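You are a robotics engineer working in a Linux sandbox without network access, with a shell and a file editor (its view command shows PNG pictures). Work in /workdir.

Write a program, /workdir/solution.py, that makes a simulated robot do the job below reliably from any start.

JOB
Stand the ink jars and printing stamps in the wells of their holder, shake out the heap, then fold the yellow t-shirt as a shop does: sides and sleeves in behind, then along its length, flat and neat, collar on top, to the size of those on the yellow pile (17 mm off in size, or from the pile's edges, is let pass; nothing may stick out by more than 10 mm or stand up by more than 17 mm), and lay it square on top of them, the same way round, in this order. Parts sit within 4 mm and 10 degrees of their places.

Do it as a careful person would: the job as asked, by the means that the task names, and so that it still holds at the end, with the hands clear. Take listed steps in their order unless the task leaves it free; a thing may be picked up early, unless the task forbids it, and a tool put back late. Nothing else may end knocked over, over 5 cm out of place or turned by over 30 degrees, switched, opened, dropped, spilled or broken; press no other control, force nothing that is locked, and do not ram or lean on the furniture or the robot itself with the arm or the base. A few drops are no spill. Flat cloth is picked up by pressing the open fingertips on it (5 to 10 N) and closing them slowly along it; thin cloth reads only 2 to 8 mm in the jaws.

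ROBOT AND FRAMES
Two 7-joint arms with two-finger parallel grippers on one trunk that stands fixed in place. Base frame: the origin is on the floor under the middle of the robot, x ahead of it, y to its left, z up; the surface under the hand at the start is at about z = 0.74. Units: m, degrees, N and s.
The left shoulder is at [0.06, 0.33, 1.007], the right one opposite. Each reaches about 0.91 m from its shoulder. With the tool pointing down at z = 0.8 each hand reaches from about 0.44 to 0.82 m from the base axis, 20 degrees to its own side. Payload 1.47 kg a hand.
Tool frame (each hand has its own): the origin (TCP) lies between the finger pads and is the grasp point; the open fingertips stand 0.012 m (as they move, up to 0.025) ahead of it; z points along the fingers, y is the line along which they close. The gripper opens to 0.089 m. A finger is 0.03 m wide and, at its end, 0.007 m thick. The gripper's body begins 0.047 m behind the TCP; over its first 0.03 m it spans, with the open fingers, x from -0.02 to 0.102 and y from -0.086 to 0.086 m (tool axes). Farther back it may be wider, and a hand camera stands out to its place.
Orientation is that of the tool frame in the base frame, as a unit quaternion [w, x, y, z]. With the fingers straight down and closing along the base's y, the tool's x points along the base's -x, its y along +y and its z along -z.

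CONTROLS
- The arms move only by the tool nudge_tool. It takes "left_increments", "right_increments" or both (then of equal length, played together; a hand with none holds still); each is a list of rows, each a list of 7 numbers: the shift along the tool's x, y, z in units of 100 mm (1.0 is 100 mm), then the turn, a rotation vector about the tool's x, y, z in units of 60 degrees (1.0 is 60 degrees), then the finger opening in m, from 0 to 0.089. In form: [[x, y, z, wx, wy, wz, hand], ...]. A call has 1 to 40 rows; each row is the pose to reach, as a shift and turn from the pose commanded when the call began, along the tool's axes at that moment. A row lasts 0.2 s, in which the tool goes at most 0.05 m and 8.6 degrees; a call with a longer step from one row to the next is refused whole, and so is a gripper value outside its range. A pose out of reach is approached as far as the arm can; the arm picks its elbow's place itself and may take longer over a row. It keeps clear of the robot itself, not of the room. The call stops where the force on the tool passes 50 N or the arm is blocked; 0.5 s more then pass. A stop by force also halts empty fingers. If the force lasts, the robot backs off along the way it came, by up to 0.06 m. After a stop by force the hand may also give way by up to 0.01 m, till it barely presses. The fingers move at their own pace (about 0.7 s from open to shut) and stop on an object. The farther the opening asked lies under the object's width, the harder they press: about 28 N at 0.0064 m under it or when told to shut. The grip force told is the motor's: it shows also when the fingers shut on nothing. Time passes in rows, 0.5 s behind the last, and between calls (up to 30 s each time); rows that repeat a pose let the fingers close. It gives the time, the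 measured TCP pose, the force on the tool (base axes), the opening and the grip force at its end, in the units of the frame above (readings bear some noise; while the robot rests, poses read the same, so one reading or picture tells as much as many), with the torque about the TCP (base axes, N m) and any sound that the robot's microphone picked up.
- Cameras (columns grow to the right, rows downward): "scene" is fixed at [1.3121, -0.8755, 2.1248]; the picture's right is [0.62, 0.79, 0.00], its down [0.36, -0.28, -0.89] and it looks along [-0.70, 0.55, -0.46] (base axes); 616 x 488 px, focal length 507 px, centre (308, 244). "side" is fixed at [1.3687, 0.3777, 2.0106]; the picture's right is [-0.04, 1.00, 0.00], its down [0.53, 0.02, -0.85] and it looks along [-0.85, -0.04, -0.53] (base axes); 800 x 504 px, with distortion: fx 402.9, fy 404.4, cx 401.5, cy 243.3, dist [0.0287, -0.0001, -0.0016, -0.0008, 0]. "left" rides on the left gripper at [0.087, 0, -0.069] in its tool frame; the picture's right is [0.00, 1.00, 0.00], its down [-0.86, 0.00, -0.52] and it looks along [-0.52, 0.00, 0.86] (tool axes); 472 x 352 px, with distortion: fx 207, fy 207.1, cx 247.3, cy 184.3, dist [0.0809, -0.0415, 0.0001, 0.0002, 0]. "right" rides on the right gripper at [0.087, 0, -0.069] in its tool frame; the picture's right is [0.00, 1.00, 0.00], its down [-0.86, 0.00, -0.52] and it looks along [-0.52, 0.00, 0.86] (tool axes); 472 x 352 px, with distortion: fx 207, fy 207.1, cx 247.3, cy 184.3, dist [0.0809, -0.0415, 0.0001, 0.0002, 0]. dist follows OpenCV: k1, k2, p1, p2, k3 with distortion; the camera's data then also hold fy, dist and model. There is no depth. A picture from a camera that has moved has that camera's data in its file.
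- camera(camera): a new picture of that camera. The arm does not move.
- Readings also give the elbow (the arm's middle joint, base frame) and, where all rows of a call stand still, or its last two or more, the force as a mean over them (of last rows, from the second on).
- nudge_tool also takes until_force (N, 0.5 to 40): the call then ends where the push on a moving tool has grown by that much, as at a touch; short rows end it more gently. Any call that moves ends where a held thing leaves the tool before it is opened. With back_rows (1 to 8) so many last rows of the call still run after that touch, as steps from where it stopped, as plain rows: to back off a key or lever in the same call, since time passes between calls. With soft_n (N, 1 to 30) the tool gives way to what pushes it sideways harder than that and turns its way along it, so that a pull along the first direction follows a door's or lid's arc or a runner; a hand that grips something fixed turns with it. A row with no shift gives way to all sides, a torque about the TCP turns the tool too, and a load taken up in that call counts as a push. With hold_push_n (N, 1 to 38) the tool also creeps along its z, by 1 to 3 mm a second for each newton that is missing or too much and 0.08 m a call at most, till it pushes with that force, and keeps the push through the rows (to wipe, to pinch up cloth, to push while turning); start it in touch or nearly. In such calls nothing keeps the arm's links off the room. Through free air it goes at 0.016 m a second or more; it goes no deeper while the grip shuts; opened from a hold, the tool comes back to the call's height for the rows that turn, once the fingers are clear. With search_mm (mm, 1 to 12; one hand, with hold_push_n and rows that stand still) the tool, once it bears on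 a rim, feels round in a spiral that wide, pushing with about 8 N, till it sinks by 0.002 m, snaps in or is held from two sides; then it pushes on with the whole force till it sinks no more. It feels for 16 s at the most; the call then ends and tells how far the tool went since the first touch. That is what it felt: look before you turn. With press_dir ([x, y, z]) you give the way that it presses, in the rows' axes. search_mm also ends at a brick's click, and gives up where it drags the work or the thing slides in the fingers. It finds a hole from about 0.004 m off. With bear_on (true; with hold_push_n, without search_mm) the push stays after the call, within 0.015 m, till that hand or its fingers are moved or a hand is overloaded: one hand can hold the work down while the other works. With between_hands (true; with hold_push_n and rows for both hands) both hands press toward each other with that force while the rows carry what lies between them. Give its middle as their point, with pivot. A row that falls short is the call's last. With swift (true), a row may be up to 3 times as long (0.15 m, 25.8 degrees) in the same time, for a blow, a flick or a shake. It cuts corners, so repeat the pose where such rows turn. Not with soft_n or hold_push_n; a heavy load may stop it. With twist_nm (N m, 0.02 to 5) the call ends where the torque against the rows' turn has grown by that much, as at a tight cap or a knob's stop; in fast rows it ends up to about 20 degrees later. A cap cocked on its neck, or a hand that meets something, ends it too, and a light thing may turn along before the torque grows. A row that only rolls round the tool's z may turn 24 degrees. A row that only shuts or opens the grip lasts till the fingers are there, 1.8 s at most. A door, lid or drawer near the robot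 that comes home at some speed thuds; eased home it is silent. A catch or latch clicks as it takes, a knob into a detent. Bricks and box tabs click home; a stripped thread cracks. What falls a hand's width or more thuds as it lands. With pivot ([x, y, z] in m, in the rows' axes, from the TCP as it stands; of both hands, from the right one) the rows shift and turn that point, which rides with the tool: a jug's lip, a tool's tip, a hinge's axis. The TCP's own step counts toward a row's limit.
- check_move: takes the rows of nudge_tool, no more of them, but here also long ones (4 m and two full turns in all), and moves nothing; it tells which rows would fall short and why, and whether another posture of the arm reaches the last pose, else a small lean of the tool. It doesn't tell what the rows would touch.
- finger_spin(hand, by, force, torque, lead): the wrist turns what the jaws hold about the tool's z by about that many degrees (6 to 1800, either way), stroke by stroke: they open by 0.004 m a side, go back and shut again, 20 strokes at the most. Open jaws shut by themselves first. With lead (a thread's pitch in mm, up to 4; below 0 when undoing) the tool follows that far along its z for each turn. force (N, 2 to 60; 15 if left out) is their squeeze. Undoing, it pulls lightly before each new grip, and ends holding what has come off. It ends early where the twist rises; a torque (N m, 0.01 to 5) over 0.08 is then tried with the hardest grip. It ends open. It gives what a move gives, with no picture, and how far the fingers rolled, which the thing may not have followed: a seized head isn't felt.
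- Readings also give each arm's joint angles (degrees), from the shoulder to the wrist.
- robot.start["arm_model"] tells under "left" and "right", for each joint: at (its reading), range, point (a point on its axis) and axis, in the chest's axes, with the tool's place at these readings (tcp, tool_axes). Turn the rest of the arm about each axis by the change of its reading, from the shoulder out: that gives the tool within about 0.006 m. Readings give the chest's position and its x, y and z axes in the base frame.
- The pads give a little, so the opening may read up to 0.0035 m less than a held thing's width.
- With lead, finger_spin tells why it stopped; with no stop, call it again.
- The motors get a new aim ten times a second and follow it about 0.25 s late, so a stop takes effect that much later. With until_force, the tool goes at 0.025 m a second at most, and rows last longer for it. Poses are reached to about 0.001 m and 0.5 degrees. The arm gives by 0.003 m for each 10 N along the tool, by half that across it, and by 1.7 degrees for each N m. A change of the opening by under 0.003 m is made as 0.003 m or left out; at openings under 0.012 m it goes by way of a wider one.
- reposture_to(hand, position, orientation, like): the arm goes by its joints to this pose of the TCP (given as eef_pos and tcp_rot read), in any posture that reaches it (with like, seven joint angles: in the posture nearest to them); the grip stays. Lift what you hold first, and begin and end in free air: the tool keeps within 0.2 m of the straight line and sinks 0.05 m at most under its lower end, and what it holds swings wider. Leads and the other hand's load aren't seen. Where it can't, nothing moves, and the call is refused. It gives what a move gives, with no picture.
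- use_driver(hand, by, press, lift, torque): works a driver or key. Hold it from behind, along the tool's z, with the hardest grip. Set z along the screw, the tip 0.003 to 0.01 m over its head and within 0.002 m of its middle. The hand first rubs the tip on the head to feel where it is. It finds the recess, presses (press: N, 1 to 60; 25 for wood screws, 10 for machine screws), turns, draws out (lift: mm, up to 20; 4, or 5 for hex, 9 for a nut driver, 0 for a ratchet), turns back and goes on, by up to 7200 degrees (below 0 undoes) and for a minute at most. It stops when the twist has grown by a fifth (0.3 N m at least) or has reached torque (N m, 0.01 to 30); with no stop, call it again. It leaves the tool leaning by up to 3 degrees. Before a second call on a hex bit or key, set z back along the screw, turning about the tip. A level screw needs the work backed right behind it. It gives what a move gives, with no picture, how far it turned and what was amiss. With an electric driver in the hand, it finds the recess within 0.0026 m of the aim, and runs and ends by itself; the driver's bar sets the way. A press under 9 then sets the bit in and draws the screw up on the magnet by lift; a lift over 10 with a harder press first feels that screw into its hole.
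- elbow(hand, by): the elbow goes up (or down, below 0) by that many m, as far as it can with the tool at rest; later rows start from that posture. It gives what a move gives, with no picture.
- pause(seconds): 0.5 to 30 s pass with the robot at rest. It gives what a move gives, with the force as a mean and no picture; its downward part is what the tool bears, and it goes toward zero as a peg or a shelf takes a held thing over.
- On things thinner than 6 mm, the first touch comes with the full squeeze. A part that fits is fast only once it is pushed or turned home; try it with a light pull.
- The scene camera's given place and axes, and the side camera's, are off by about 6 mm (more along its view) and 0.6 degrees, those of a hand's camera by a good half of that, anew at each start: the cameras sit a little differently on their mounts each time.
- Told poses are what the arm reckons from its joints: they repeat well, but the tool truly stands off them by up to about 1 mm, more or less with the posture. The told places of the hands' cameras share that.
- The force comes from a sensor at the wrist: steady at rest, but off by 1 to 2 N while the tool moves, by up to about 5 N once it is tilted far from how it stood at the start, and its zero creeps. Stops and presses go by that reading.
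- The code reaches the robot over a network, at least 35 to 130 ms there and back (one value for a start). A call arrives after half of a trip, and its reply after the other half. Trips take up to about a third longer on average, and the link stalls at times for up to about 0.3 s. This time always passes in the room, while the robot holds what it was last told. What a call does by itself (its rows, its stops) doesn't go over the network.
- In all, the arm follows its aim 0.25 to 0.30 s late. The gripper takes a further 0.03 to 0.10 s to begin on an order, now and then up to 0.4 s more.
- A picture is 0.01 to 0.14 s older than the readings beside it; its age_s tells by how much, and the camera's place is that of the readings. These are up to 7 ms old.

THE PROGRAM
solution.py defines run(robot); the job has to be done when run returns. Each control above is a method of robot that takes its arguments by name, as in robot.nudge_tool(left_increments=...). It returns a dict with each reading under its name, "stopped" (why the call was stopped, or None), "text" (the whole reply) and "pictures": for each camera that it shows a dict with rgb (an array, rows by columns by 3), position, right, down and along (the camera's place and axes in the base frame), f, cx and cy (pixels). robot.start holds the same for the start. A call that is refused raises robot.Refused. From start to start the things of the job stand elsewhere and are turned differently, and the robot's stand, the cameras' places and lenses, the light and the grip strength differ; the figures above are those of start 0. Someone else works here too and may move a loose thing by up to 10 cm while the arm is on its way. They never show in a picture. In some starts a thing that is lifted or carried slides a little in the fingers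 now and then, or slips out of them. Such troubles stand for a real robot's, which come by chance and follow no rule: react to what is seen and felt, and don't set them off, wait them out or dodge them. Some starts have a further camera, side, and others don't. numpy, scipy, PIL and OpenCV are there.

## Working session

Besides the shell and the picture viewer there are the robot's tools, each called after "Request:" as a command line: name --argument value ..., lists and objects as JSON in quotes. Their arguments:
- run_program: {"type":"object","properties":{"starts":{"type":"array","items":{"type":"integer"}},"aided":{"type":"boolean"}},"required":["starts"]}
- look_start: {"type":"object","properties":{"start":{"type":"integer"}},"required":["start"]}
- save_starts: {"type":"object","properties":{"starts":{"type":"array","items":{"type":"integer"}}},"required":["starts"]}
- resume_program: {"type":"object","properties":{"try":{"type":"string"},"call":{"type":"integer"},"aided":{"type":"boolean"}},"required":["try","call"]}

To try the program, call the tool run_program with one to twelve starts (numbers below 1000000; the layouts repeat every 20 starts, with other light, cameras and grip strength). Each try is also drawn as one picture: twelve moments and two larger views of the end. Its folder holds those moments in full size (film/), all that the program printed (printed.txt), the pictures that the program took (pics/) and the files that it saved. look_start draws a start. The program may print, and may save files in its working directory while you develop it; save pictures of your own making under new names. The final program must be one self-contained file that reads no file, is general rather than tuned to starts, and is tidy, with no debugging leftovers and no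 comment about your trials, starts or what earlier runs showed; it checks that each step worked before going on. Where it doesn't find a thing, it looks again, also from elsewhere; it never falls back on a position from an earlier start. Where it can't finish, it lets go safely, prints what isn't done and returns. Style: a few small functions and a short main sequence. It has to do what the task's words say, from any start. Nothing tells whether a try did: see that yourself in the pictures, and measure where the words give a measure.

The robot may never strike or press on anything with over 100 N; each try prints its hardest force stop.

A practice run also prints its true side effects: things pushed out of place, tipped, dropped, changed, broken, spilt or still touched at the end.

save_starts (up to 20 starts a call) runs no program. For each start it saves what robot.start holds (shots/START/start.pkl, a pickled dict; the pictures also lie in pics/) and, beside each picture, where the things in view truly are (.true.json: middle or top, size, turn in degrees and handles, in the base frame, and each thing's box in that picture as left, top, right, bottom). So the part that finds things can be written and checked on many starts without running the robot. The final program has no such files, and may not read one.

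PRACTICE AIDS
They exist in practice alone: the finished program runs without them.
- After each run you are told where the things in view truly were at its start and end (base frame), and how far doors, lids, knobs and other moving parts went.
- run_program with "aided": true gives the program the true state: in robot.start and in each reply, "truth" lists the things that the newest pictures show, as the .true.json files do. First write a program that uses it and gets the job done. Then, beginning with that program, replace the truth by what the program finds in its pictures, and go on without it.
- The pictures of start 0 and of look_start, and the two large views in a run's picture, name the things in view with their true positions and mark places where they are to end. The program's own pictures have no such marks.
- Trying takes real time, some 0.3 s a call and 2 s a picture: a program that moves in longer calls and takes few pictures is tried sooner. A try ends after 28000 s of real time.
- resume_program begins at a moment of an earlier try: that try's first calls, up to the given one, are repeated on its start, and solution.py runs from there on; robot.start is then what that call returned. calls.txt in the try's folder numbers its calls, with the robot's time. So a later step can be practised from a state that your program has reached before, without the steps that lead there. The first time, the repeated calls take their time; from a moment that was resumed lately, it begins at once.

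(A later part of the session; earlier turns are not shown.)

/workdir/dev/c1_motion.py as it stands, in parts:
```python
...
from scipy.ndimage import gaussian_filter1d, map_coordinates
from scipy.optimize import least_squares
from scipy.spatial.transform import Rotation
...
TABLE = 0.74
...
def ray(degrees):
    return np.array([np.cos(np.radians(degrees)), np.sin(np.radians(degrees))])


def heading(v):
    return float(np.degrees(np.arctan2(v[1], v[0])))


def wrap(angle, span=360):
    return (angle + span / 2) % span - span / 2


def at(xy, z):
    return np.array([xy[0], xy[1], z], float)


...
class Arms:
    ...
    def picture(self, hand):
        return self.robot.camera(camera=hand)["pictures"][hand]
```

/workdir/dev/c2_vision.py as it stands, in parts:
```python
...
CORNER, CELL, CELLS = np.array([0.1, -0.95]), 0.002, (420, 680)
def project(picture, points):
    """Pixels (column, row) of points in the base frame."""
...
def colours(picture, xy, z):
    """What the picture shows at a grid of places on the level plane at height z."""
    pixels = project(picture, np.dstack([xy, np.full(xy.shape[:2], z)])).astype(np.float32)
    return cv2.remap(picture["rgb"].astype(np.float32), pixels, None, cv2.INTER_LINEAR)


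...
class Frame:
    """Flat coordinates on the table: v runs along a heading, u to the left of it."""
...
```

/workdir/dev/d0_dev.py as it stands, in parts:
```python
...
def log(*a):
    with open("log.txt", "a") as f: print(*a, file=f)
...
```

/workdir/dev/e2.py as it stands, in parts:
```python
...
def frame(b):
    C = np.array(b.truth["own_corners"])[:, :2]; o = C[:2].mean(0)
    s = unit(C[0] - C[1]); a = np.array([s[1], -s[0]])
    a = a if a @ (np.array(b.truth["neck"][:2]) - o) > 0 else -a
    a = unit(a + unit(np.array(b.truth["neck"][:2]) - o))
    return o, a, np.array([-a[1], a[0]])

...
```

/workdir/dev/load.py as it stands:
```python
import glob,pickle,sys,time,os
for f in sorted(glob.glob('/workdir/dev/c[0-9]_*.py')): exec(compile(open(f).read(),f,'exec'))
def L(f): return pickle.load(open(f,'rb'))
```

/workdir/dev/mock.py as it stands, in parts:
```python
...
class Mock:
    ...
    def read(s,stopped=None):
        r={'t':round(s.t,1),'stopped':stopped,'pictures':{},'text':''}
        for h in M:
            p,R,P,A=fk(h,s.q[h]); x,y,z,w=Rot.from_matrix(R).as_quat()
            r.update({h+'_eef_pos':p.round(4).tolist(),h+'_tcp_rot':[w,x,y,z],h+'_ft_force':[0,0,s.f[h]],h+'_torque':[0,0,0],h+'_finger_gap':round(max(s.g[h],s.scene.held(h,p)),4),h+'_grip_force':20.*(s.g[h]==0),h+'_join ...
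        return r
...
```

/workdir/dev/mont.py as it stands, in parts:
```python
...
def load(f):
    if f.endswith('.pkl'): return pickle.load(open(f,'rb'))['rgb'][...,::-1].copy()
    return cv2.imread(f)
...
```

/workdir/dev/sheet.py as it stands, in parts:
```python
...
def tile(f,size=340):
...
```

Request:
run_program --starts '[4,9,10,7,8,11,12,13,14,15,17,18]' --aided true

```text
start 4: the program ran to its end; ended at 133 s after 84 calls; force stops 0; side effects: none; picture: runs/012_start4/film.png
truly, at the start (base frame, m): fabric ink jar middle [0.315, 0.128, 0.775], turned -90.0 degrees; fabric ink jar middle [0.383, 0.14, 0.775], turned -90.0 degrees; fabric ink jar middle [0.451, 0.128, 0.775], turned -90.0 degrees; printing stamp middle [0.516, 0.133, 0.767], turned -90.0 degrees; printing stamp middle [0.572, 0.133, 0.767], turned -90.0 degrees; yellow t-shirt middle [0.317, -0.151, 0.772], its own corners (two of the hem, then the upper outer ends) [[0.396, -0.147, 0.741], [0.324, -0.156, 0.741], [0.268, -0.053, 0.741], [0.372, -0.228, 0.741]], the middle of its top edge [0.233, -0.129, 0.745], 21% lying open; ink holder middle [0.44, 0.246, 0.757], turned -90.0 degrees; ink board middle [0.44, 0.188, 0.748], turned -90.0 degrees
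truly, at the end (base frame, m): fabric ink jar middle [0.324, 0.245, 0.781], turned -90.0 degrees; fabric ink jar middle [0.386, 0.246, 0.781], turned -90.0 degrees; fabric ink jar middle [0.449, 0.245, 0.781], turned -90.0 degrees; printing stamp middle [0.507, 0.245, 0.773], turned -90.0 degrees; printing stamp middle [0.561, 0.246, 0.773], turned -90.0 degrees; yellow t-shirt middle [0.317, -0.151, 0.772], its own corners (two of the hem, then the upper outer ends) [[0.396, -0.147, 0.741], [0.324, -0.156, 0.741], [0.268, -0.053, 0.741], [0.372, -0.228, 0.741]], the middle of its top edge [0.233, -0.129, 0.745], 21% lying open; folded yellow t-shirt middle [0.605, -0.619, 0.771], turned -123.0 degrees; ink holder middle [0.441, 0.246, 0.757], turned -90.0 degrees; folded yellow t-shirt middle [0.6, -0.615, 0.75], turned -124.0 degrees; ink board middle [0.44, 0.188, 0.748], turned -90.0 degrees

start 9: the program ran to its end; ended at 170 s after 78 calls; force stops 0; side effects: none; picture: runs/012_start9/film.png
truly, at the start (base frame, m): fabric ink jar middle [0.315, 0.128, 0.775], turned -90.0 degrees; fabric ink jar middle [0.383, 0.14, 0.775], turned -90.0 degrees; fabric ink jar middle [0.451, 0.128, 0.775], turned -90.0 degrees; printing stamp middle [0.516, 0.133, 0.767], turned -90.0 degrees; printing stamp middle [0.572, 0.133, 0.767], turned -90.0 degrees; yellow t-shirt middle [0.317, -0.151, 0.772], its own corners (two of the hem, then the upper outer ends) [[0.396, -0.147, 0.741], [0.324, -0.156, 0.741], [0.268, -0.053, 0.741], [0.372, -0.228, 0.741]], the middle of its top edge [0.233, -0.129, 0.745], 21% lying open; ink holder middle [0.44, 0.246, 0.757], turned -90.0 degrees; ink board middle [0.44, 0.188, 0.748], turned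 -90.0 degrees
truly, at the end (base frame, m): fabric ink jar middle [0.324, 0.244, 0.781], turned -90.0 degrees; fabric ink jar middle [0.388, 0.246, 0.781], turned -90.0 degrees; fabric ink jar middle [0.449, 0.246, 0.781], turned -90.0 degrees; printing stamp middle [0.51, 0.246, 0.778], turned -90.0 degrees; printing stamp middle [0.561, 0.245, 0.779], turned -93.0 degrees; yellow t-shirt middle [0.317, -0.151, 0.772], its own corners (two of the hem, then the upper outer ends) [[0.396, -0.147, 0.741], [0.324, -0.156, 0.741], [0.268, -0.053, 0.741], [0.372, -0.228, 0.741]], the middle of its top edge [0.233, -0.129, 0.745], 21% lying open; folded yellow t-shirt middle [0.637, -0.656, 0.771], turned -114.0 degrees; ink holder middle [0.442, 0.245, 0.757], turned -90.0 degrees; folded yellow t-shirt middle [0.632, -0.653, 0.75], turned -114.0 degrees; ink board middle [0.441, 0.186, 0.748], turned -90.0 degrees

start 10: the program ran to its end; ended at 142 s after 64 calls; force stops 0; side effects: tee pile was pushed out of place; picture: runs/012_start10/film.png
truly, at the start (base frame, m): fabric ink jar middle [0.315, 0.128, 0.775], turned -90.0 degrees; fabric ink jar middle [0.383, 0.14, 0.775], turned -90.0 degrees; fabric ink jar middle [0.451, 0.128, 0.775], turned -90.0 degrees; printing stamp middle [0.516, 0.133, 0.767], turned -90.0 degrees; printing stamp middle [0.572, 0.133, 0.767], turned -90.0 degrees; yellow t-shirt middle [0.317, -0.151, 0.772], its own corners (two of the hem, then the upper outer ends) [[0.396, -0.147, 0.741], [0.324, -0.156, 0.741], [0.268, -0.053, 0.741], [0.372, -0.228, 0.741]], the middle of its top edge [0.233, -0.129, 0.745], 21% lying open; ink holder middle [0.44, 0.246, 0.757], turned -90.0 degrees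; ink board middle [0.44, 0.188, 0.748], turned -90.0 degrees
truly, at the end (base frame, m): fabric ink jar middle [0.327, 0.245, 0.781], turned -91.0 degrees; fabric ink jar middle [0.405, 0.16, 0.775], turned -93.0 degrees; fabric ink jar middle [0.449, 0.246, 0.781], turned -91.0 degrees; printing stamp middle [0.51, 0.244, 0.778], turned -91.0 degrees; printing stamp middle [0.559, 0.243, 0.779], turned -90.0 degrees; yellow t-shirt middle [0.317, -0.151, 0.772], its own corners (two of the hem, then the upper outer ends) [[0.396, -0.147, 0.741], [0.324, -0.156, 0.741], [0.268, -0.053, 0.741], [0.372, -0.228, 0.741]], the middle of its top edge [0.233, -0.129, 0.745], 21% lying open; folded yellow t-shirt middle [0.64, -0.261, 0.771], turned -63.0 degrees; folded yellow t-shirt middle [0.651, -0.277, 0.75], turned -76.0 degrees; ink holder middle [0.442, 0.244, 0.757], turned -91.0 degrees; ink board middle [0.443, 0.187, 0.748], turned -91.0 degrees
EXC Trouble('an arm fell short of its goal')

start 7: the program ran to its end; ended at 172 s after 76 calls; force stops 0; side effects: none; picture: runs/012_start7/film.png
truly, at the start (base frame, m): fabric ink jar middle [0.315, 0.128, 0.775], turned -90.0 degrees; fabric ink jar middle [0.383, 0.14, 0.775], turned -90.0 degrees; fabric ink jar middle [0.451, 0.128, 0.775], turned -90.0 degrees; printing stamp middle [0.516, 0.133, 0.767], turned -90.0 degrees; printing stamp middle [0.572, 0.133, 0.767], turned -90.0 degrees; yellow t-shirt middle [0.317, -0.151, 0.772], its own corners (two of the hem, then the upper outer ends) [[0.396, -0.147, 0.741], [0.324, -0.156, 0.741], [0.268, -0.053, 0.741], [0.372, -0.228, 0.741]], the middle of its top edge [0.233, -0.129, 0.745], 21% lying open; ink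 holder middle [0.44, 0.246, 0.757], turned -90.0 degrees; ink board middle [0.44, 0.188, 0.748], turned -90.0 degrees
truly, at the end (base frame, m): fabric ink jar middle [0.338, 0.244, 0.781], turned -87.0 degrees; fabric ink jar middle [0.4, 0.247, 0.781], turned -86.0 degrees; fabric ink jar middle [0.46, 0.252, 0.781], turned -88.0 degrees; printing stamp middle [0.518, 0.256, 0.778], turned -88.0 degrees; printing stamp middle [0.599, 0.134, 0.767], turned -84.0 degrees; yellow t-shirt middle [0.317, -0.151, 0.772], its own corners (two of the hem, then the upper outer ends) [[0.396, -0.147, 0.741], [0.324, -0.156, 0.741], [0.268, -0.053, 0.741], [0.372, -0.228, 0.741]], the middle of its top edge [0.233, -0.129, 0.745], 21% lying open; folded yellow t-shirt middle [0.449, -0.673, 0.771], turned -109.0 degrees; folded yellow t-shirt middle [0.445, -0.672, 0.75], turned -110.0 degrees; ink holder middle [0.454, 0.252, 0.757], turned -87.0 degrees; ink board middle [0.459, 0.194, 0.748], turned -87.0 degrees

start 8: the program ran to its end; ended at 146 s after 75 calls; force stops 0; side effects: tee pile was pushed out of place; tee pile was pushed out of place; picture: runs/012_start8/film.png
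truly, at the start (base frame, m): fabric ink jar middle [0.315, 0.128, 0.775], turned -90.0 degrees; fabric ink jar middle [0.383, 0.14, 0.775], turned -90.0 degrees; fabric ink jar middle [0.451, 0.128, 0.775], turned -90.0 degrees; printing stamp middle [0.516, 0.133, 0.767], turned -90.0 degrees; printing stamp middle [0.572, 0.133, 0.767], turned -90.0 degrees; yellow t-shirt middle [0.317, -0.151, 0.772], its own corners (two of the hem, then the upper outer ends) [[0.396, -0.147, 0.741], [0.324, -0.156, 0.741], [0.268, -0.053, 0.741], [0.372, -0.228, 0.741]], the middle of its top edge [0.233, -0.129, 0.745], 21% lying open; ink holder middle [0.44, 0.246, 0.757], turned -90.0 degrees; ink board middle [0.44, 0.188, 0.748], turned -90.0 degrees
truly, at the end (base frame, m): fabric ink jar middle [0.318, 0.246, 0.781], turned -90.0 degrees; fabric ink jar middle [0.381, 0.247, 0.781], turned -90.0 degrees; fabric ink jar middle [0.443, 0.247, 0.781], turned -90.0 degrees; printing stamp middle [0.502, 0.249, 0.773], turned -90.0 degrees; printing stamp middle [0.557, 0.251, 0.778], turned -89.0 degrees; yellow t-shirt middle [0.317, -0.151, 0.772], its own corners (two of the hem, then the upper outer ends) [[0.396, -0.147, 0.741], [0.324, -0.156, 0.741], [0.268, -0.053, 0.741], [0.372, -0.228, 0.741]], the middle of its top edge [0.233, -0.129, 0.745], 21% lying open; folded yellow t-shirt middle [0.575, -0.391, 0.75], turned -104.0 degrees; folded yellow t-shirt middle [0.579, -0.332, 0.771], turned -97.0 degrees; ink holder middle [0.435, 0.248, 0.757], turned -90.0 degrees; ink board middle [0.436, 0.19, 0.748], turned -90.0 degrees
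EXC Trouble('an arm fell short of its goal')

start 11: the program ran to its end; ended at 129 s after 64 calls; force stops 0; side effects: tee pile was pushed out of place; tee pile was pushed out of place; picture: runs/012_start11/film.png
truly, at the start (base frame, m): fabric ink jar middle [0.315, 0.128, 0.775], turned -90.0 degrees; fabric ink jar middle [0.383, 0.14, 0.775], turned -90.0 degrees; fabric ink jar middle [0.451, 0.128, 0.775], turned -90.0 degrees; printing stamp middle [0.516, 0.133, 0.767], turned -90.0 degrees; printing stamp middle [0.572, 0.133, 0.767], turned -90.0 degrees; yellow t-shirt middle [0.323, -0.133, 0.772], its own corners (two of the hem, then the upper outer ends) [[0.244, -0.138, 0.741], [0.316, -0.129, 0.741], [0.372, -0.231, 0.741], [0.268, -0.056, 0.741]], the middle of its top edge [0.407, -0.155, 0.745], 21% lying open; ink holder middle [0.44, 0.246, 0.757], turned -90.0 degrees; ink board middle [0.44, 0.188, 0.748], turned -90.0 degrees
truly, at the end (base frame, m): fabric ink jar middle [0.323, 0.248, 0.781], turned -91.0 degrees; fabric ink jar middle [0.385, 0.247, 0.781], turned -91.0 degrees; fabric ink jar middle [0.447, 0.247, 0.781], turned -91.0 degrees; printing stamp middle [0.506, 0.243, 0.778], turned -91.0 degrees; printing stamp middle [0.56, 0.246, 0.778], turned -91.0 degrees; yellow t-shirt middle [0.323, -0.133, 0.772], its own corners (two of the hem, then the upper outer ends) [[0.244, -0.138, 0.741], [0.316, -0.129, 0.741], [0.372, -0.231, 0.741], [0.268, -0.056, 0.741]], the middle of its top edge [0.407, -0.155, 0.745], 21% lying open; folded yellow t-shirt middle [0.604, -0.364, 0.75], turned -112.0 degrees; folded yellow t-shirt middle [0.607, -0.308, 0.771], turned -99.0 degrees;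 ink holder middle [0.439, 0.245, 0.757], turned -91.0 degrees; ink board middle [0.439, 0.186, 0.748], turned -91.0 degrees
EXC Trouble('an arm fell short of its goal')

start 12: the program ran to its end; ended at 130 s after 83 calls; force stops 0; side effects: none; picture: runs/012_start12/film.png
truly, at the start (base frame, m): fabric ink jar middle [0.315, 0.128, 0.775], turned -90.0 degrees; fabric ink jar middle [0.383, 0.14, 0.775], turned -90.0 degrees; fabric ink jar middle [0.451, 0.128, 0.775], turned -90.0 degrees; printing stamp middle [0.516, 0.133, 0.767], turned -90.0 degrees; printing stamp middle [0.572, 0.133, 0.767], turned -90.0 degrees; yellow t-shirt middle [0.317, -0.151, 0.772], its own corners (two of the hem, then the upper outer ends) [[0.396, -0.147, 0.741], [0.324, -0.156, 0.741], [0.268, -0.053, 0.741], [0.372, -0.228, 0.741]], the middle of its top edge [0.233, -0.129, 0.745], 21% lying open; ink holder middle [0.44, 0.246, 0.757], turned -90.0 degrees; ink board middle [0.44, 0.188, 0.748], turned -90.0 degrees
truly, at the end (base frame, m): fabric ink jar middle [0.325, 0.246, 0.781], turned -90.0 degrees; fabric ink jar middle [0.387, 0.246, 0.781], turned -90.0 degrees; fabric ink jar middle [0.449, 0.246, 0.781], turned -90.0 degrees; printing stamp middle [0.509, 0.246, 0.778], turned -92.0 degrees; printing stamp middle [0.56, 0.247, 0.773], turned -90.0 degrees; yellow t-shirt middle [0.317, -0.151, 0.772], its own corners (two of the hem, then the upper outer ends) [[0.396, -0.147, 0.741], [0.324, -0.156, 0.741], [0.268, -0.053, 0.741], [0.372, -0.228, 0.741]], the middle of its top edge [0.233, -0.129, 0.745], 21% lying open; folded yellow t-shirt middle [0.575, -0.742, 0.771], turned -93.0 degrees; folded yellow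 t-shirt middle [0.571, -0.745, 0.75], turned -93.0 degrees; ink holder middle [0.44, 0.246, 0.757], turned -90.0 degrees; ink board middle [0.44, 0.188, 0.748], turned -90.0 degrees

start 13: the program ran to its end; ended at 129 s after 73 calls; force stops 0; side effects: none; picture: runs/012_start13/film.png
truly, at the start (base frame, m): fabric ink jar middle [0.315, 0.128, 0.775], turned -90.0 degrees; fabric ink jar middle [0.383, 0.14, 0.775], turned -90.0 degrees; fabric ink jar middle [0.451, 0.128, 0.775], turned -90.0 degrees; printing stamp middle [0.516, 0.133, 0.767], turned -90.0 degrees; printing stamp middle [0.572, 0.133, 0.767], turned -90.0 degrees; yellow t-shirt middle [0.323, -0.133, 0.772], its own corners (two of the hem, then the upper outer ends) [[0.244, -0.138, 0.741], [0.316, -0.129, 0.741], [0.372, -0.231, 0.741], [0.268, -0.056, 0.741]], the middle of its top edge [0.407, -0.155, 0.745], 21% lying open; ink board middle [0.44, 0.188, 0.748], turned -90.0 degrees
truly, at the end (base frame, m): fabric ink jar middle [0.325, 0.246, 0.781], turned -90.0 degrees; fabric ink jar middle [0.387, 0.246, 0.781], turned -90.0 degrees; fabric ink jar middle [0.449, 0.245, 0.781], turned -90.0 degrees; printing stamp middle [0.507, 0.246, 0.773], turned -90.0 degrees; printing stamp middle [0.561, 0.246, 0.773], turned -90.0 degrees; yellow t-shirt middle [0.323, -0.133, 0.772], its own corners (two of the hem, then the upper outer ends) [[0.244, -0.138, 0.741], [0.316, -0.129, 0.741], [0.372, -0.231, 0.741], [0.268, -0.056, 0.741]], the middle of its top edge [0.407, -0.155, 0.745], 21% lying open; folded yellow t-shirt middle [0.484, -0.659, 0.771], turned -113.0 degrees; folded yellow t-shirt middle [0.481, -0.656, 0.75], turned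 -114.0 degrees; ink holder middle [0.441, 0.246, 0.757], turned -90.0 degrees; ink board middle [0.44, 0.188, 0.748], turned -90.0 degrees

start 14: the program ran to its end; ended at 35 s after 18 calls; force stops 0; side effects: sp jar1 is still touched; picture: runs/012_start14/film.png
truly, at the start (base frame, m): fabric ink jar middle [0.315, 0.128, 0.775], turned -90.0 degrees; fabric ink jar middle [0.383, 0.14, 0.775], turned -90.0 degrees; fabric ink jar middle [0.451, 0.128, 0.775], turned -90.0 degrees; printing stamp middle [0.516, 0.133, 0.767], turned -90.0 degrees; printing stamp middle [0.572, 0.133, 0.767], turned -90.0 degrees; yellow t-shirt middle [0.317, -0.151, 0.772], its own corners (two of the hem, then the upper outer ends) [[0.396, -0.147, 0.741], [0.324, -0.156, 0.741], [0.268, -0.053, 0.741], [0.372, -0.228, 0.741]], the middle of its top edge [0.233, -0.129, 0.745], 21% lying open; ink holder middle [0.44, 0.246, 0.757], turned -90.0 degrees; ink board middle [0.44, 0.188, 0.748], turned -90.0 degrees
truly, at the end (base frame, m): fabric ink jar middle [0.323, 0.247, 0.781], turned -90.0 degrees; fabric ink jar middle [0.387, 0.214, 0.791], turned 153.0 degrees; fabric ink jar middle [0.451, 0.128, 0.775], turned -90.0 degrees; printing stamp middle [0.516, 0.133, 0.767], turned -90.0 degrees; printing stamp middle [0.572, 0.133, 0.767], turned -90.0 degrees; yellow t-shirt middle [0.317, -0.151, 0.772], its own corners (two of the hem, then the upper outer ends) [[0.396, -0.147, 0.741], [0.324, -0.156, 0.741], [0.268, -0.053, 0.741], [0.372, -0.228, 0.741]], the middle of its top edge [0.233, -0.129, 0.745], 21% lying open; ink holder middle [0.44, 0.247, 0.757], turned -90.0 degrees; ink board middle [0.44, 0.188, 0.748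], turned -90.0 degrees; folded yellow t-shirt middle [0.476, -0.648, 0.771], turned -86.0 degrees; folded yellow t-shirt middle [0.477, -0.643, 0.75], turned -88.0 degrees
EXC Trouble('stopped in row 5 (left hand): the held thing left the tool; the commanded pose is now the measured one')

start 15: the program ran to its end; ended at 134 s after 74 calls; force stops 0; side effects: none; picture: runs/012_start15/film.png
truly, at the start (base frame, m): fabric ink jar middle [0.315, 0.128, 0.775], turned -90.0 degrees; fabric ink jar middle [0.383, 0.14, 0.775], turned -90.0 degrees; fabric ink jar middle [0.451, 0.128, 0.775], turned -90.0 degrees; printing stamp middle [0.516, 0.133, 0.767], turned -90.0 degrees; printing stamp middle [0.572, 0.133, 0.767], turned -90.0 degrees; yellow t-shirt middle [0.317, -0.151, 0.772], its own corners (two of the hem, then the upper outer ends) [[0.396, -0.147, 0.741], [0.324, -0.156, 0.741], [0.268, -0.053, 0.741], [0.372, -0.228, 0.741]], the middle of its top edge [0.233, -0.129, 0.745], 21% lying open; ink holder middle [0.44, 0.246, 0.757], turned -90.0 degrees; ink board middle [0.44, 0.188, 0.748], turned -90.0 degrees
truly, at the end (base frame, m): fabric ink jar middle [0.324, 0.246, 0.781], turned -90.0 degrees; fabric ink jar middle [0.387, 0.245, 0.781], turned -90.0 degrees; fabric ink jar middle [0.448, 0.246, 0.781], turned -90.0 degrees; printing stamp middle [0.511, 0.246, 0.778], turned -90.0 degrees; printing stamp middle [0.56, 0.246, 0.773], turned -90.0 degrees; yellow t-shirt middle [0.317, -0.151, 0.772], its own corners (two of the hem, then the upper outer ends) [[0.396, -0.147, 0.741], [0.324, -0.156, 0.741], [0.268, -0.053, 0.741], [0.372, -0.228, 0.741]], the middle of its top edge [0.233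, -0.129, 0.745], 21% lying open; folded yellow t-shirt middle [0.671, -0.642, 0.771], turned -105.0 degrees; ink holder middle [0.44, 0.246, 0.757], turned -90.0 degrees; folded yellow t-shirt middle [0.668, -0.646, 0.75], turned -105.0 degrees; ink board middle [0.44, 0.188, 0.748], turned -90.0 degrees

start 17: the program ran to its end; ended at 155 s after 76 calls; force stops 0; side effects: none; picture: runs/012_start17/film.png
truly, at the start (base frame, m): fabric ink jar middle [0.315, 0.128, 0.775], turned -90.0 degrees; fabric ink jar middle [0.383, 0.14, 0.775], turned -90.0 degrees; fabric ink jar middle [0.451, 0.128, 0.775], turned -90.0 degrees; printing stamp middle [0.516, 0.133, 0.767], turned -90.0 degrees; printing stamp middle [0.572, 0.133, 0.767], turned -90.0 degrees; yellow t-shirt middle [0.323, -0.133, 0.772], its own corners (two of the hem, then the upper outer ends) [[0.244, -0.137, 0.741], [0.316, -0.128, 0.741], [0.372, -0.231, 0.741], [0.268, -0.056, 0.741]], the middle of its top edge [0.407, -0.155, 0.745], 21% lying open; ink holder middle [0.44, 0.246, 0.757], turned -90.0 degrees; ink board middle [0.44, 0.188, 0.748], turned -90.0 degrees
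truly, at the end (base frame, m): fabric ink jar middle [0.33, 0.242, 0.781], turned -89.0 degrees; fabric ink jar middle [0.39, 0.245, 0.781], turned -90.0 degrees; fabric ink jar middle [0.466, 0.173, 0.775], turned -91.0 degrees; printing stamp middle [0.513, 0.243, 0.778], turned -89.0 degrees; printing stamp middle [0.567, 0.246, 0.773], turned -90.0 degrees; yellow t-shirt middle [0.323, -0.133, 0.772], its own corners (two of the hem, then the upper outer ends) [[0.244, -0.137, 0.741], [0.316, -0.128, 0.741], [0.372, -0.231, 0.741], [0.268, -0.056, 0.741]], the middle of its top edge [0.407, -0.155, 0.745], 21% lying open; folded yellow t-shirt middle [0.534, -0.634, 0.771], turned -65.0 degrees; folded yellow t-shirt middle [0.531, -0.641, 0.75], turned -65.0 degrees; ink holder middle [0.446, 0.244, 0.757], turned -90.0 degrees; ink board middle [0.446, 0.188, 0.748], turned -90.0 degrees

start 18: the program ran to its end; ended at 150 s after 75 calls; force stops 0; side effects: none; picture: runs/012_start18/film.png
truly, at the start (base frame, m): fabric ink jar middle [0.315, 0.128, 0.775], turned -90.0 degrees; fabric ink jar middle [0.383, 0.14, 0.775], turned -90.0 degrees; fabric ink jar middle [0.451, 0.128, 0.775], turned -90.0 degrees; printing stamp middle [0.516, 0.133, 0.767], turned -90.0 degrees; printing stamp middle [0.572, 0.133, 0.767], turned -90.0 degrees; yellow t-shirt middle [0.317, -0.151, 0.772], its own corners (two of the hem, then the upper outer ends) [[0.396, -0.147, 0.741], [0.324, -0.156, 0.741], [0.268, -0.053, 0.741], [0.372, -0.228, 0.741]], the middle of its top edge [0.233, -0.129, 0.745], 21% lying open; ink holder middle [0.44, 0.246, 0.757], turned -90.0 degrees; ink board middle [0.44, 0.188, 0.748], turned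 -90.0 degrees
truly, at the end (base frame, m): fabric ink jar middle [0.319, 0.244, 0.781], turned -86.0 degrees; fabric ink jar middle [0.331, 0.176, 0.775], turned -92.0 degrees; fabric ink jar middle [0.445, 0.243, 0.781], turned -90.0 degrees; printing stamp middle [0.504, 0.244, 0.773], turned -89.0 degrees; printing stamp middle [0.557, 0.245, 0.773], turned -90.0 degrees; yellow t-shirt middle [0.317, -0.151, 0.772], its own corners (two of the hem, then the upper outer ends) [[0.396, -0.147, 0.741], [0.324, -0.156, 0.741], [0.268, -0.053, 0.741], [0.372, -0.228, 0.741]], the middle of its top edge [0.233, -0.129, 0.745], 21% lying open; folded yellow t-shirt middle [0.481, -0.712, 0.771], turned -113.0 degrees; folded yellow t-shirt middle [0.477, -0.71, 0.75], turned -113.0 degrees; ink holder middle [0.437, 0.244, 0.757], turned -90.0 degrees; ink board middle [0.438, 0.187, 0.748], turned -90.0 degrees
```

```bash
cd /workdir; for d in runs/012_*; do echo == $d $(grep variant $d/log.txt | cut -c9-); grep -E '^(slabs|goal)' $d/log.txt | sed -n '1,4p' | tr '\n' ' ' | sed 's/, /,/g; s/\.0)/)/g'; echo; grep -E '^(lower|search|touch)' $d/log.txt | awk '{ if ($1=="lower") printf "L%s ", $3; else if ($1=="touch") printf "T "; else printf "S " }'; echo; done; grep -h -E '^(search|gap)' runs/012_start8/log.txt runs/012_start12/log.txt runs/012_start4/log.txt| cut -c1-330 | head -24
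```

```text
== runs/012_start10 {'pic': False, 'plean': 5, 'drift': 10, 'pz': 0.004}
slabs [([0.643,-0.699],-16),([0.645,-0.7],-13)] goal [ 0.629 -0.288] 44.0 
L0.0226 S T L-0.0041 L0.02 S L0.0174 S L0.0176 S 
== runs/012_start11 {'pic': False, 'plean': 0, 'drift': 10, 'pz': 0.008}
slabs [([0.593,-0.759],-1),([0.595,-0.762],2)] goal [ 0.532 -0.359] 30.999999999999996 
L0.0208 S L0.0219 S L0.0047 L0.0166 S L0.0164 S 
== runs/012_start12 {'pic': True, 'plean': 0, 'drift': 0, 'pz': 0.004}
slabs [([0.572,-0.745],0),([0.572,-0.75],3)] goal [ 0.474 -0.403] 31.999999999999996 slabs [([0.47,-0.411],34),([0.474,-0.403],34)] slabs [([0.571,-0.745],-3),([0.575,-0.742],-3)] 
L0.006 L0.0025 L0.0019 L0.015 L0.0059 
== runs/012_start13 {'pic': False, 'plean': 5, 'drift': 0, 'pz': 0.004}
slabs [([0.489,-0.662],-22),([0.491,-0.668],-20)] goal [ 0.48 -0.39] 26.000000000000004 slabs [([0.479,-0.397],27),([0.481,-0.391],30)] slabs [([0.481,-0.656],-24),([0.484,-0.659],-23)] 
L0.0014 L0.0016 L0.003 L0.0049 L0.0041 
== runs/012_start14 {'pic': False, 'plean': 0, 'drift': 0, 'pz': 0.008}

L0.0227 S 
== runs/012_start15 {'pic': False, 'plean': 0, 'drift': 10, 'pz': 0.004}
slabs [([0.657,-0.641],-12),([0.659,-0.64],-10)] goal [ 0.621 -0.299] 48.0 slabs [([0.607,-0.317],51),([0.611,-0.31],53)] slabs [([0.668,-0.646],-15),([0.671,-0.642],-15)] 
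L0.0211 S L0.0033 L0.0035 L0.0155 L0.0048 
== runs/012_start17 {'pic': False, 'plean': 0, 'drift': 10, 'pz': 0.008}
slabs [([0.529,-0.639],28),([0.533,-0.637],31)] goal [ 0.417 -0.438] 31.999999999999986 slabs [([0.419,-0.443],33),([0.422,-0.436],34)] slabs [([0.531,-0.641],25),([0.534,-0.634],25)] 
L0.0177 S L0.0223 S T L-0.0045 L0.0159 L0.0172 S 
== runs/012_start18 {'pic': False, 'plean': 0, 'drift': 0, 'pz': 0.004}
slabs [([0.484,-0.715],-20),([0.486,-0.72],-18)] goal [ 0.453 -0.417] 31.999999999999996 slabs [([0.452,-0.423],34),([0.455,-0.416],35)] slabs [([0.477,-0.71],-23),([0.481,-0.712],-23)] 
L0.0042 L-0.0044 L0.0208 S L0.0152 L0.0169 S 
== runs/012_start4 {'pic': True, 'plean': 5, 'drift': 10, 'pz': 0.004}
slabs [([0.594,-0.614],-31),([0.596,-0.623],-28)] goal [ 0.691 -0.195] 29.0 slabs [([0.666,-0.212],38)] slabs [([0.6,-0.615],-34),([0.605,-0.619],-33)] 
L0.0214 S L0.0058 L0.0026 L0.0048 L0.0044 
== runs/012_start7 {'pic': False, 'plean': 5, 'drift': 0, 'pz': 0.004}
slabs [([0.449,-0.675],-18),([0.451,-0.678],-16)] goal [ 0.431 -0.422] 26.0 slabs [([0.43,-0.428],27),([0.434,-0.422],30)] slabs [([0.445,-0.672],-20),([0.449,-0.673],-19)] 
L0.0018 L0.0197 S L0.0236 S L0.0162 S L-0.0038 
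== runs/012_start8 {'pic': True, 'plean': 0, 'drift': 0, 'pz': 0.008}
slabs [([0.657,-0.69],18),([0.659,-0.695],21)] goal [ 0.515 -0.371] 29.999999999999993 
L0.0208 S L0.0211 S L0.0213 S L0.0175 S L0.0165 S 
== runs/012_start9 {'pic': False, 'plean': 0, 'drift': 10, 'pz': 0.004}
slabs [([0.619,-0.654],-21),([0.621,-0.659],-19)] goal [ 0.64  -0.263] 39.0 slabs [([0.627,-0.276],41),([0.632,-0.268],43)] slabs [([0.632,-0.653],-24),([0.637,-0.656],-24)] 
L0.0224 S L0.0224 S L0.0237 S L0.0162 S L0.0171 S 
gap 0.0449
search stopped in row 3 (left hand): it sank and bears again, or is held from two sides; the commanded pose is now the measured one 0.0044 [-0.0005  0.0001] t: 25.0
gap 0.0449
search stopped in row 3 (left hand): it sank and bears again, or is held from two sides; the commanded pose is now the measured one 0.004 [-0.0021  0.0002] t: 39.5
gap 0.0449
search stopped in row 3 (left hand): it sank and bears again, or is held from two sides; the commanded pose is now the measured one 0.0037 [-0.0031 -0.0018] t: 60.9
gap 0.0235
search stopped in row 3 (left hand): it sank and bears again, or is held from two sides; the commanded pose is now the measured one 0.0066 [-0.0002 -0.0019] t: 85.2
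gap 0.0235
search None 0.0078 [-0.0004  0.0055] t: 119.1
gap 0.0448
gap 0.0448
gap 0.0448
gap 0.0237
gap 0.0237
gap 0.0448
search stopped in row 3 (left hand): it sank and bears again, or is held from two sides; the commanded pose is now the measured one 0.0052 [-0.0005 -0.0003] t: 24.2
gap 0.0448
gap 0.0448
gap 0.0236
gap 0.0236
```

```bash
cd /workdir
grep '^  \[' runs/012_start14/log.txt | tail -5 | cut -c1-200;  grep '^  \[' runs/012_start10/log.txt | tail -6 | cut -c1-200; python3 - <<'E'
import cv2,pickle,glob,numpy as np
T=[]
for f in ['4/*rawo1','4/*rawo2','4/*rawo4','12/*rawo4','9/*rawo2','17/*rawo3']:
    T.append(pickle.load(open(sorted(glob.glob('/workdir/runs/012_start'+f+'.pkl'))[0],'rb'))['rgb'][...,::-1])
for f in sorted(glob.glob('/workdir/runs/012_start4/*rawpre.pkl'))[3:4]+sorted(glob.glob('/workdir/runs/012_start4/*rawheld.pkl'))[1:4:2]: T.append(pickle.load(open(f,'rb'))['rgb'][...,::-1])
cv2.imwrite('/workdir/v/a.png',np.vstack([np.hstack(T[i:i+3]) for i in (0,3,6)]))
E
```

```text
  [14 2s t=27.9 ] L[0.382,0.141,0.87] g0.0608 F[-0.2,-0.4,0.1] q[32,-10,-1,145,0,45,31]
  [15 1s t=28.7 ] L[0.384,0.14,0.839] g0.071 F[0.3,0.2,0.5] q[31,-5,-1,146,0,39,31]
  [16 3s t=31.6 ] L[0.383,0.138,0.801] g0.071 F[0.1,-0.3,0.6] q[31,1,-1,148,0,32,31]
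  [17 2s t=33.1 ] L[0.383,0.139,0.808] g0.0449 F[-0.3,0.1,0.5] q[31,-1,-1,148,0,33,31]
  [18 2s t=34.7 stopped in row 5 (left hand): the held thing left the tool; the comman] L[0.386,0.246,0.836] g0.0 F[-0.1,0.3,0.7] q[23,-13,-9,154,-3,38,17]
  [59 2s t=131.1 ] R[0.634,-0.83,0.772] g0.0887 F[0.3,0.3,-0.2] q[-41,63,-2,57,10,45,58]
  [60 2s t=132.8 ] R[0.639,-0.81,0.766] g0.0887 F[0.2,-0.7,0.6] q[-39,63,-3,57,10,47,60]
  [61 4s t=135.2 ] R[0.716,-0.684,0.768] g0.0887 F[0.1,0.1,-0.2] q[-30,62,0,58,6,48,54]
  [62 5s t=138.2 ] R[0.753,-0.493,0.764] g0.0899 F[-0.3,-2.6,5.4] q[-18,61,6,58,-1,57,50]
  [63 4s t=140.6 ] R[0.73,-0.348,0.763] g0.0877 F[2.5,-5.9,11.6] q[-8,57,8,64,-4,62,46]
  [64 2s t=142.2 ] R[0.737,-0.357,0.884] g0.0887 F[-0.2,0.2,-0.8] q[-8,48,8,60,-3,72,44]
```

View /workdir/v/a.png

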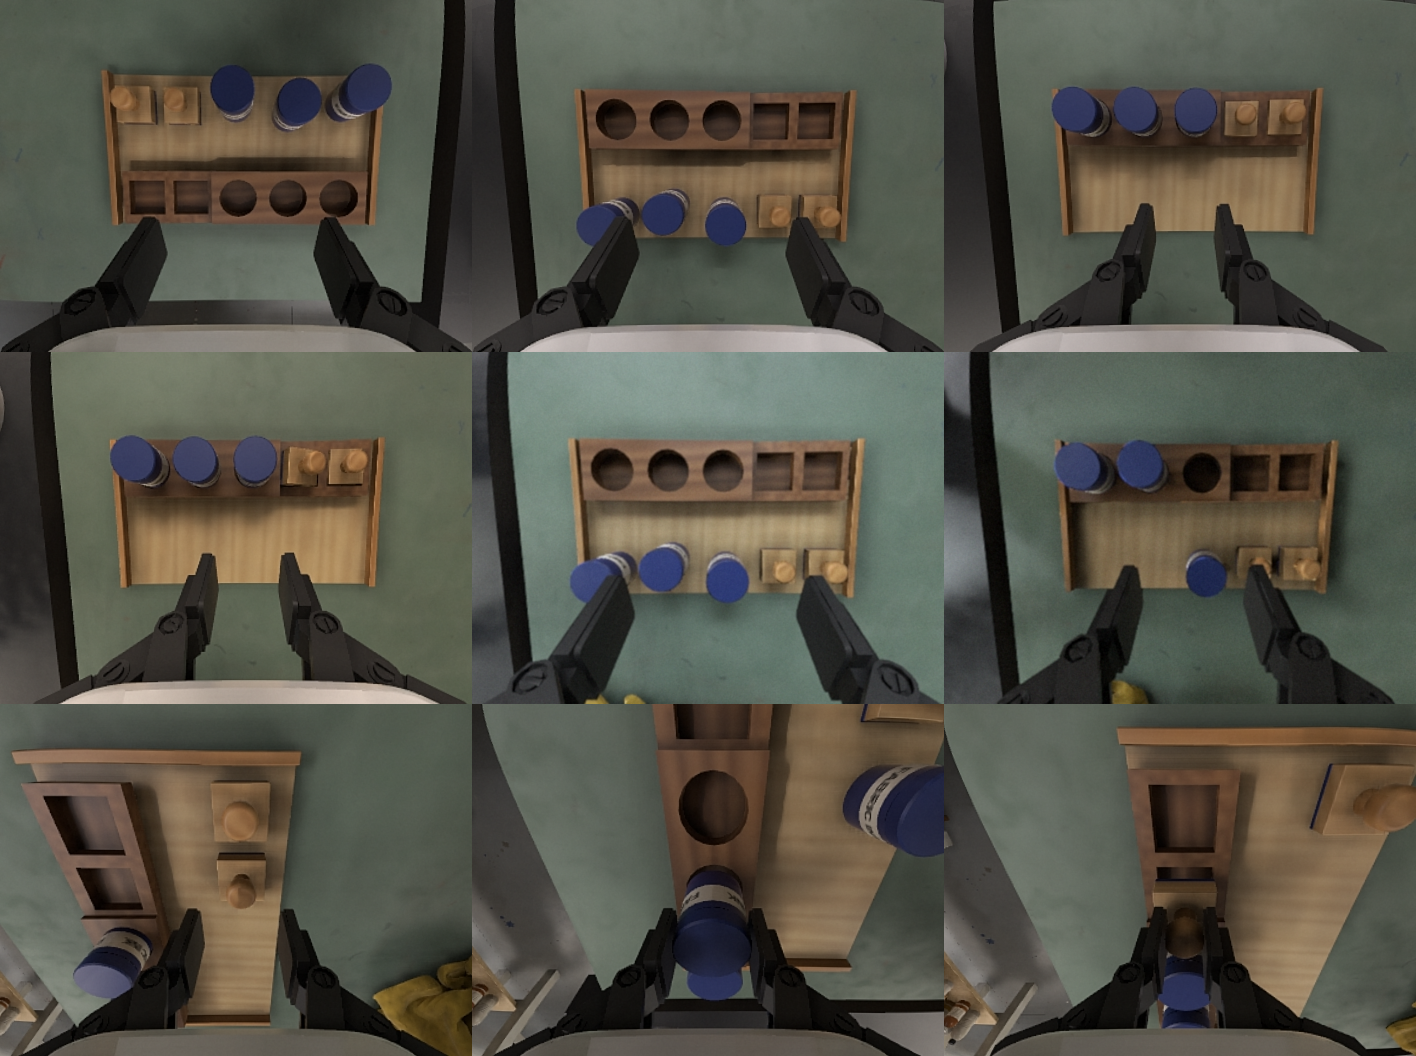

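```bash
cd /workdir; cat > dev/c2b_shapes.py <<'E'
E
rm dev/c2b_shapes.py; cat > dev/c5_parts.py <<'E'

# ---------------------------------------------------------------- finding rigid things by their edges
# An outline is an array of rows (v, u, height, heading of the edge's normal), in the thing's own frame.

def ring(v, radius, z, count=36):
    return np.array([[*([v, 0] + radius * ray(angle)), z, angle] for angle in np.arange(count) * 360 / count])


def line(a, b, z):
    return np.array([[*point, z, heading(np.subtract(b, a)) - 90] for point in np.linspace(a, b, int(np.hypot(*np.subtract(b, a)) / 0.004))[1:-1]])


def box(v0, v1, half, z):
    corners = [(v0, -half), (v1, -half), (v1, half), (v0, half)]
    return np.vstack([line(a, b, z) for a, b in zip(corners, corners[1:] + corners[:1])])


WELLS = {"jar": (-0.116, -0.054, 0.008), "stamp": (0.066, 0.12)}
HOLDER = np.vstack([box(-0.15, 0.039, 0.0325, 0.769), box(0.039, 0.15, 0.032, 0.762), *(ring(v, 0.0235, 0.769) for v in WELLS["jar"]),
                    *(box(v - 0.0215, v + 0.0215, 0.0215, 0.762) for v in WELLS["stamp"])])
OUTLINES = {"jar": ring(0, 0.0225, 0.805), "stamp": np.vstack([box(-0.0205, 0.0205, 0.0205, 0.76), ring(0, 0.0115, 0.78, 24)])}


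def edge_field(picture, xy, z, cell):
    """For each place of a grid, the edge there as a complex number: twice its normal's heading, and its strength up to 1."""
    view = cv2.GaussianBlur(np.log(colours(picture, xy, z) + 10), (0, 0), 0.0007 / cell)
    slope = (np.gradient(view, axis=0) + 1j * np.gradient(view, axis=1)) / cell
    field = (slope ** 2).sum(2)
    return field / np.sqrt(abs(field) + 1) / (np.sqrt(abs(field)) + 60)


def search(picture, outline, centre, half, turns, count=1):
    """The frames near the centre in which the outline fits the picture best, with their scores."""
    size = int(half / CELL)
    xy = centre + CELL * (np.indices((2 * size + 1,) * 2).transpose(1, 2, 0) - size)
    fields = {z: np.fft.fft2(edge_field(picture, xy, z, CELL)) for z in set(outline[:, 2])}
    scores = []
    for turn in turns:
        total = 0
        for z, field in fields.items():
            rows = outline[outline[:, 2] == z]
            kernel = np.zeros(field.shape, complex)
            np.add.at(kernel, tuple(np.round(Frame((0, 0), turn).xy(rows[:, 1], rows[:, 0]) / CELL).astype(int).T), np.exp(2j * np.radians(rows[:, 3] + turn)))
            total = total + field * np.fft.fft2(kernel).conj()
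        scores.append(np.fft.ifft2(total).real / len(outline))
    best, turn = np.max(scores, 0), np.argmax(scores, 0)
    found = []
    for _ in range(count):
        peak = np.unravel_index(best.argmax(), best.shape)
        found.append((Frame(xy[peak], turns[turn[peak]]), best[peak]))
        best[np.linalg.norm(xy - xy[peak], axis=2) < 0.03] = -1
    return found


def refine(picture, outline, frame, free_height=False):
    """Moves the outline onto the sharpest edges: its frame, by how much it is to be raised, and its score."""
    image = cv2.GaussianBlur(np.log(picture["rgb"].astype(np.float32) + 10), (0, 0), 0.7)

    def misfit(change):
        moved = Frame(frame.origin + change[:2] / 1000, frame.course + change[2])
        sides = outline[:, :2] + np.multiply.outer([-0.0008, 0.0008], ray(outline[:, 3]).T)
        pixels = project(picture, np.dstack([moved.xy(sides[..., 1], sides[..., 0]), np.tile(outline[:, 2] + change[3:].sum() / 1000, (2, 1))]))
        step = np.linalg.norm([np.diff(map_coordinates(image[..., k], pixels.T[::-1], order=1, mode="nearest"))[:, 0] for k in range(3)], axis=0)
        return -np.mean(step / (step + 0.2))

    size = 4 if free_height else 3
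    fit = minimize(misfit, np.zeros(size), method="Nelder-Mead", options=dict(initial_simplex=np.eye(size + 1, size) * 1.5, xatol=0.05, fatol=1e-4))
    return Frame(frame.origin + fit.x[:2] / 1000, frame.course + fit.x[2]), fit.x[3:].sum() / 1000, -fit.fun
E
sed -i 's/^from scipy.optimize import least_squares/from scipy.optimize import least_squares, minimize/' dev/c1_motion.py
cat > dev/t1.py <<'E'
exec(open('/workdir/dev/load.py').read())
acc=[]
for d in sorted(glob.glob('/workdir/runs/012_*')):
    R=[]
    for k in ('o1','o2'):
        p=L(glob.glob(d+f'/*raw{k}.pkl')[0]); t=time.time()
        (f,s),(f2,s2)=search(p,HOLDER,np.array([0.44,0.18]),0.3,range(0,360,3),2); t1=time.time()-t
        g,dz,s3=refine(p,HOLDER,f,True); R.append((p,g,dz,s,s2,s3))
        xy=g.xy(*np.meshgrid(np.arange(-0.15,0.05,0.0004),np.arange(-0.17,0.17,0.0004),indexing='ij'))
        acc.append([colours(p,xy,z+dz) for z in (0.769,0.762)])
    m=(R[0][1].origin+R[1][1].origin)/2
    print(d[-7:],'mean err',((m-[0.44,0.246])*1000).round(1),'half diff',((R[0][1].origin-m)*1000).round(1),'course',[round(wrap(r[1].course),2) for r in R],'dz',[round(r[2]*1000,1) for r in R],'scores',np.round([r[3:] for r in R],2).tolist(),round(t1,1))
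a=np.mean(acc[1::2],0); b=np.mean(acc[0::2],0)
im=np.vstack([np.hstack([a[0][270:],a[1][270:]]),np.hstack([b[0][270:],b[1][270:]])]); im=(im*1.8).clip(0,255).astype(np.uint8)[...,::-1].copy()
for r in HOLDER:
    for j in (0,1): im[int(round((r[1]+0.15)/0.0004))-270+230*j,int(round((r[0]+0.17)/0.0004))+850*(r[2]<0.765)]=(0,255,0)
cv2.imwrite('/workdir/v/a.png',im)
E
python3 dev/t1.py
```

```text
start10 mean err [ 0.6 -1.1] half diff [ 2.8 -2.3] course [np.float64(0.13), np.float64(-0.02)] dz [np.float64(-1.7), np.float64(-0.8)] scores [[0.66, 0.4, 0.67], [0.68, 0.4, 0.7]] 0.7
start11 mean err [ 0.4 -1.1] half diff [-0.1 -0.8] course [np.float64(-0.27), np.float64(-0.15)] dz [np.float64(0.5), np.float64(0.5)] scores [[0.72, 0.41, 0.66], [0.75, 0.43, 0.68]] 0.7
start12 mean err [-1.4 -1.6] half diff [-0.8 -5.7] course [np.float64(0.09), np.float64(0.3)] dz [np.float64(-2.9), np.float64(-1.0)] scores [[0.6, 0.36, 0.63], [0.65, 0.4, 0.64]] 0.8
start13 mean err [ 0.6 -0.7] half diff [ 2.9 -2.9] course [np.float64(0.2), np.float64(0.08)] dz [np.float64(0.7), np.float64(0.1)] scores [[0.62, 0.37, 0.6], [0.68, 0.39, 0.61]] 0.8
start14 mean err [ 0.8 -0.5] half diff [ 0.2 -5.7] course [np.float64(-0.13), np.float64(-0.16)] dz [np.float64(-0.7), np.float64(-0.4)] scores [[0.62, 0.37, 0.62], [0.68, 0.39, 0.64]] 0.7
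start15 mean err [ 0.  -0.7] half diff [ 0.8 -0.6] course [np.float64(-0.04), np.float64(0.05)] dz [np.float64(4.8), np.float64(6.4)] scores [[0.6, 0.4, 0.64], [0.56, 0.4, 0.63]] 0.8
start17 mean err [ 0.9 -0.8] half diff [-0.2 -1.2] course [np.float64(0.33), np.float64(0.24)] dz [np.float64(1.9), np.float64(2.5)] scores [[0.64, 0.39, 0.59], [0.61, 0.39, 0.6]] 0.8
start18 mean err [ 0.3 -1.4] half diff [2.7 1.5] course [np.float64(-0.2), np.float64(-0.26)] dz [np.float64(8.8), np.float64(6.7)] scores [[0.52, 0.38, 0.59], [0.54, 0.39, 0.61]] 0.8
_start4 mean err [0.3 0.2] half diff [ 5.2 -1.5] course [np.float64(-0.06), np.float64(-0.05)] dz [np.float64(-6.1), np.float64(-6.7)] scores [[0.56, 0.38, 0.63], [0.57, 0.38, 0.65]] 0.9
_start7 mean err [-0.4 -0.9] half diff [6.6 0.2] course [np.float64(0.5), np.float64(0.43)] dz [np.float64(2.9), np.float64(3.9)] scores [[0.64, 0.39, 0.64], [0.62, 0.38, 0.65]] 0.8
_start8 mean err [-0.5 -0.1] half diff [ 1.  -3.9] course [np.float64(0.04), np.float64(0.2)] dz [np.float64(0.2), np.float64(0.7)] scores [[0.65, 0.39, 0.62], [0.69, 0.41, 0.63]] 0.8
_start9 mean err [ 0.7 -0.3] half diff [ 2.7 -2.4] course [np.float64(-0.06), np.float64(-0.01)] dz [np.float64(5.1), np.float64(5.5)] scores [[0.59, 0.4, 0.59], [0.58, 0.4, 0.61]] 0.9
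```

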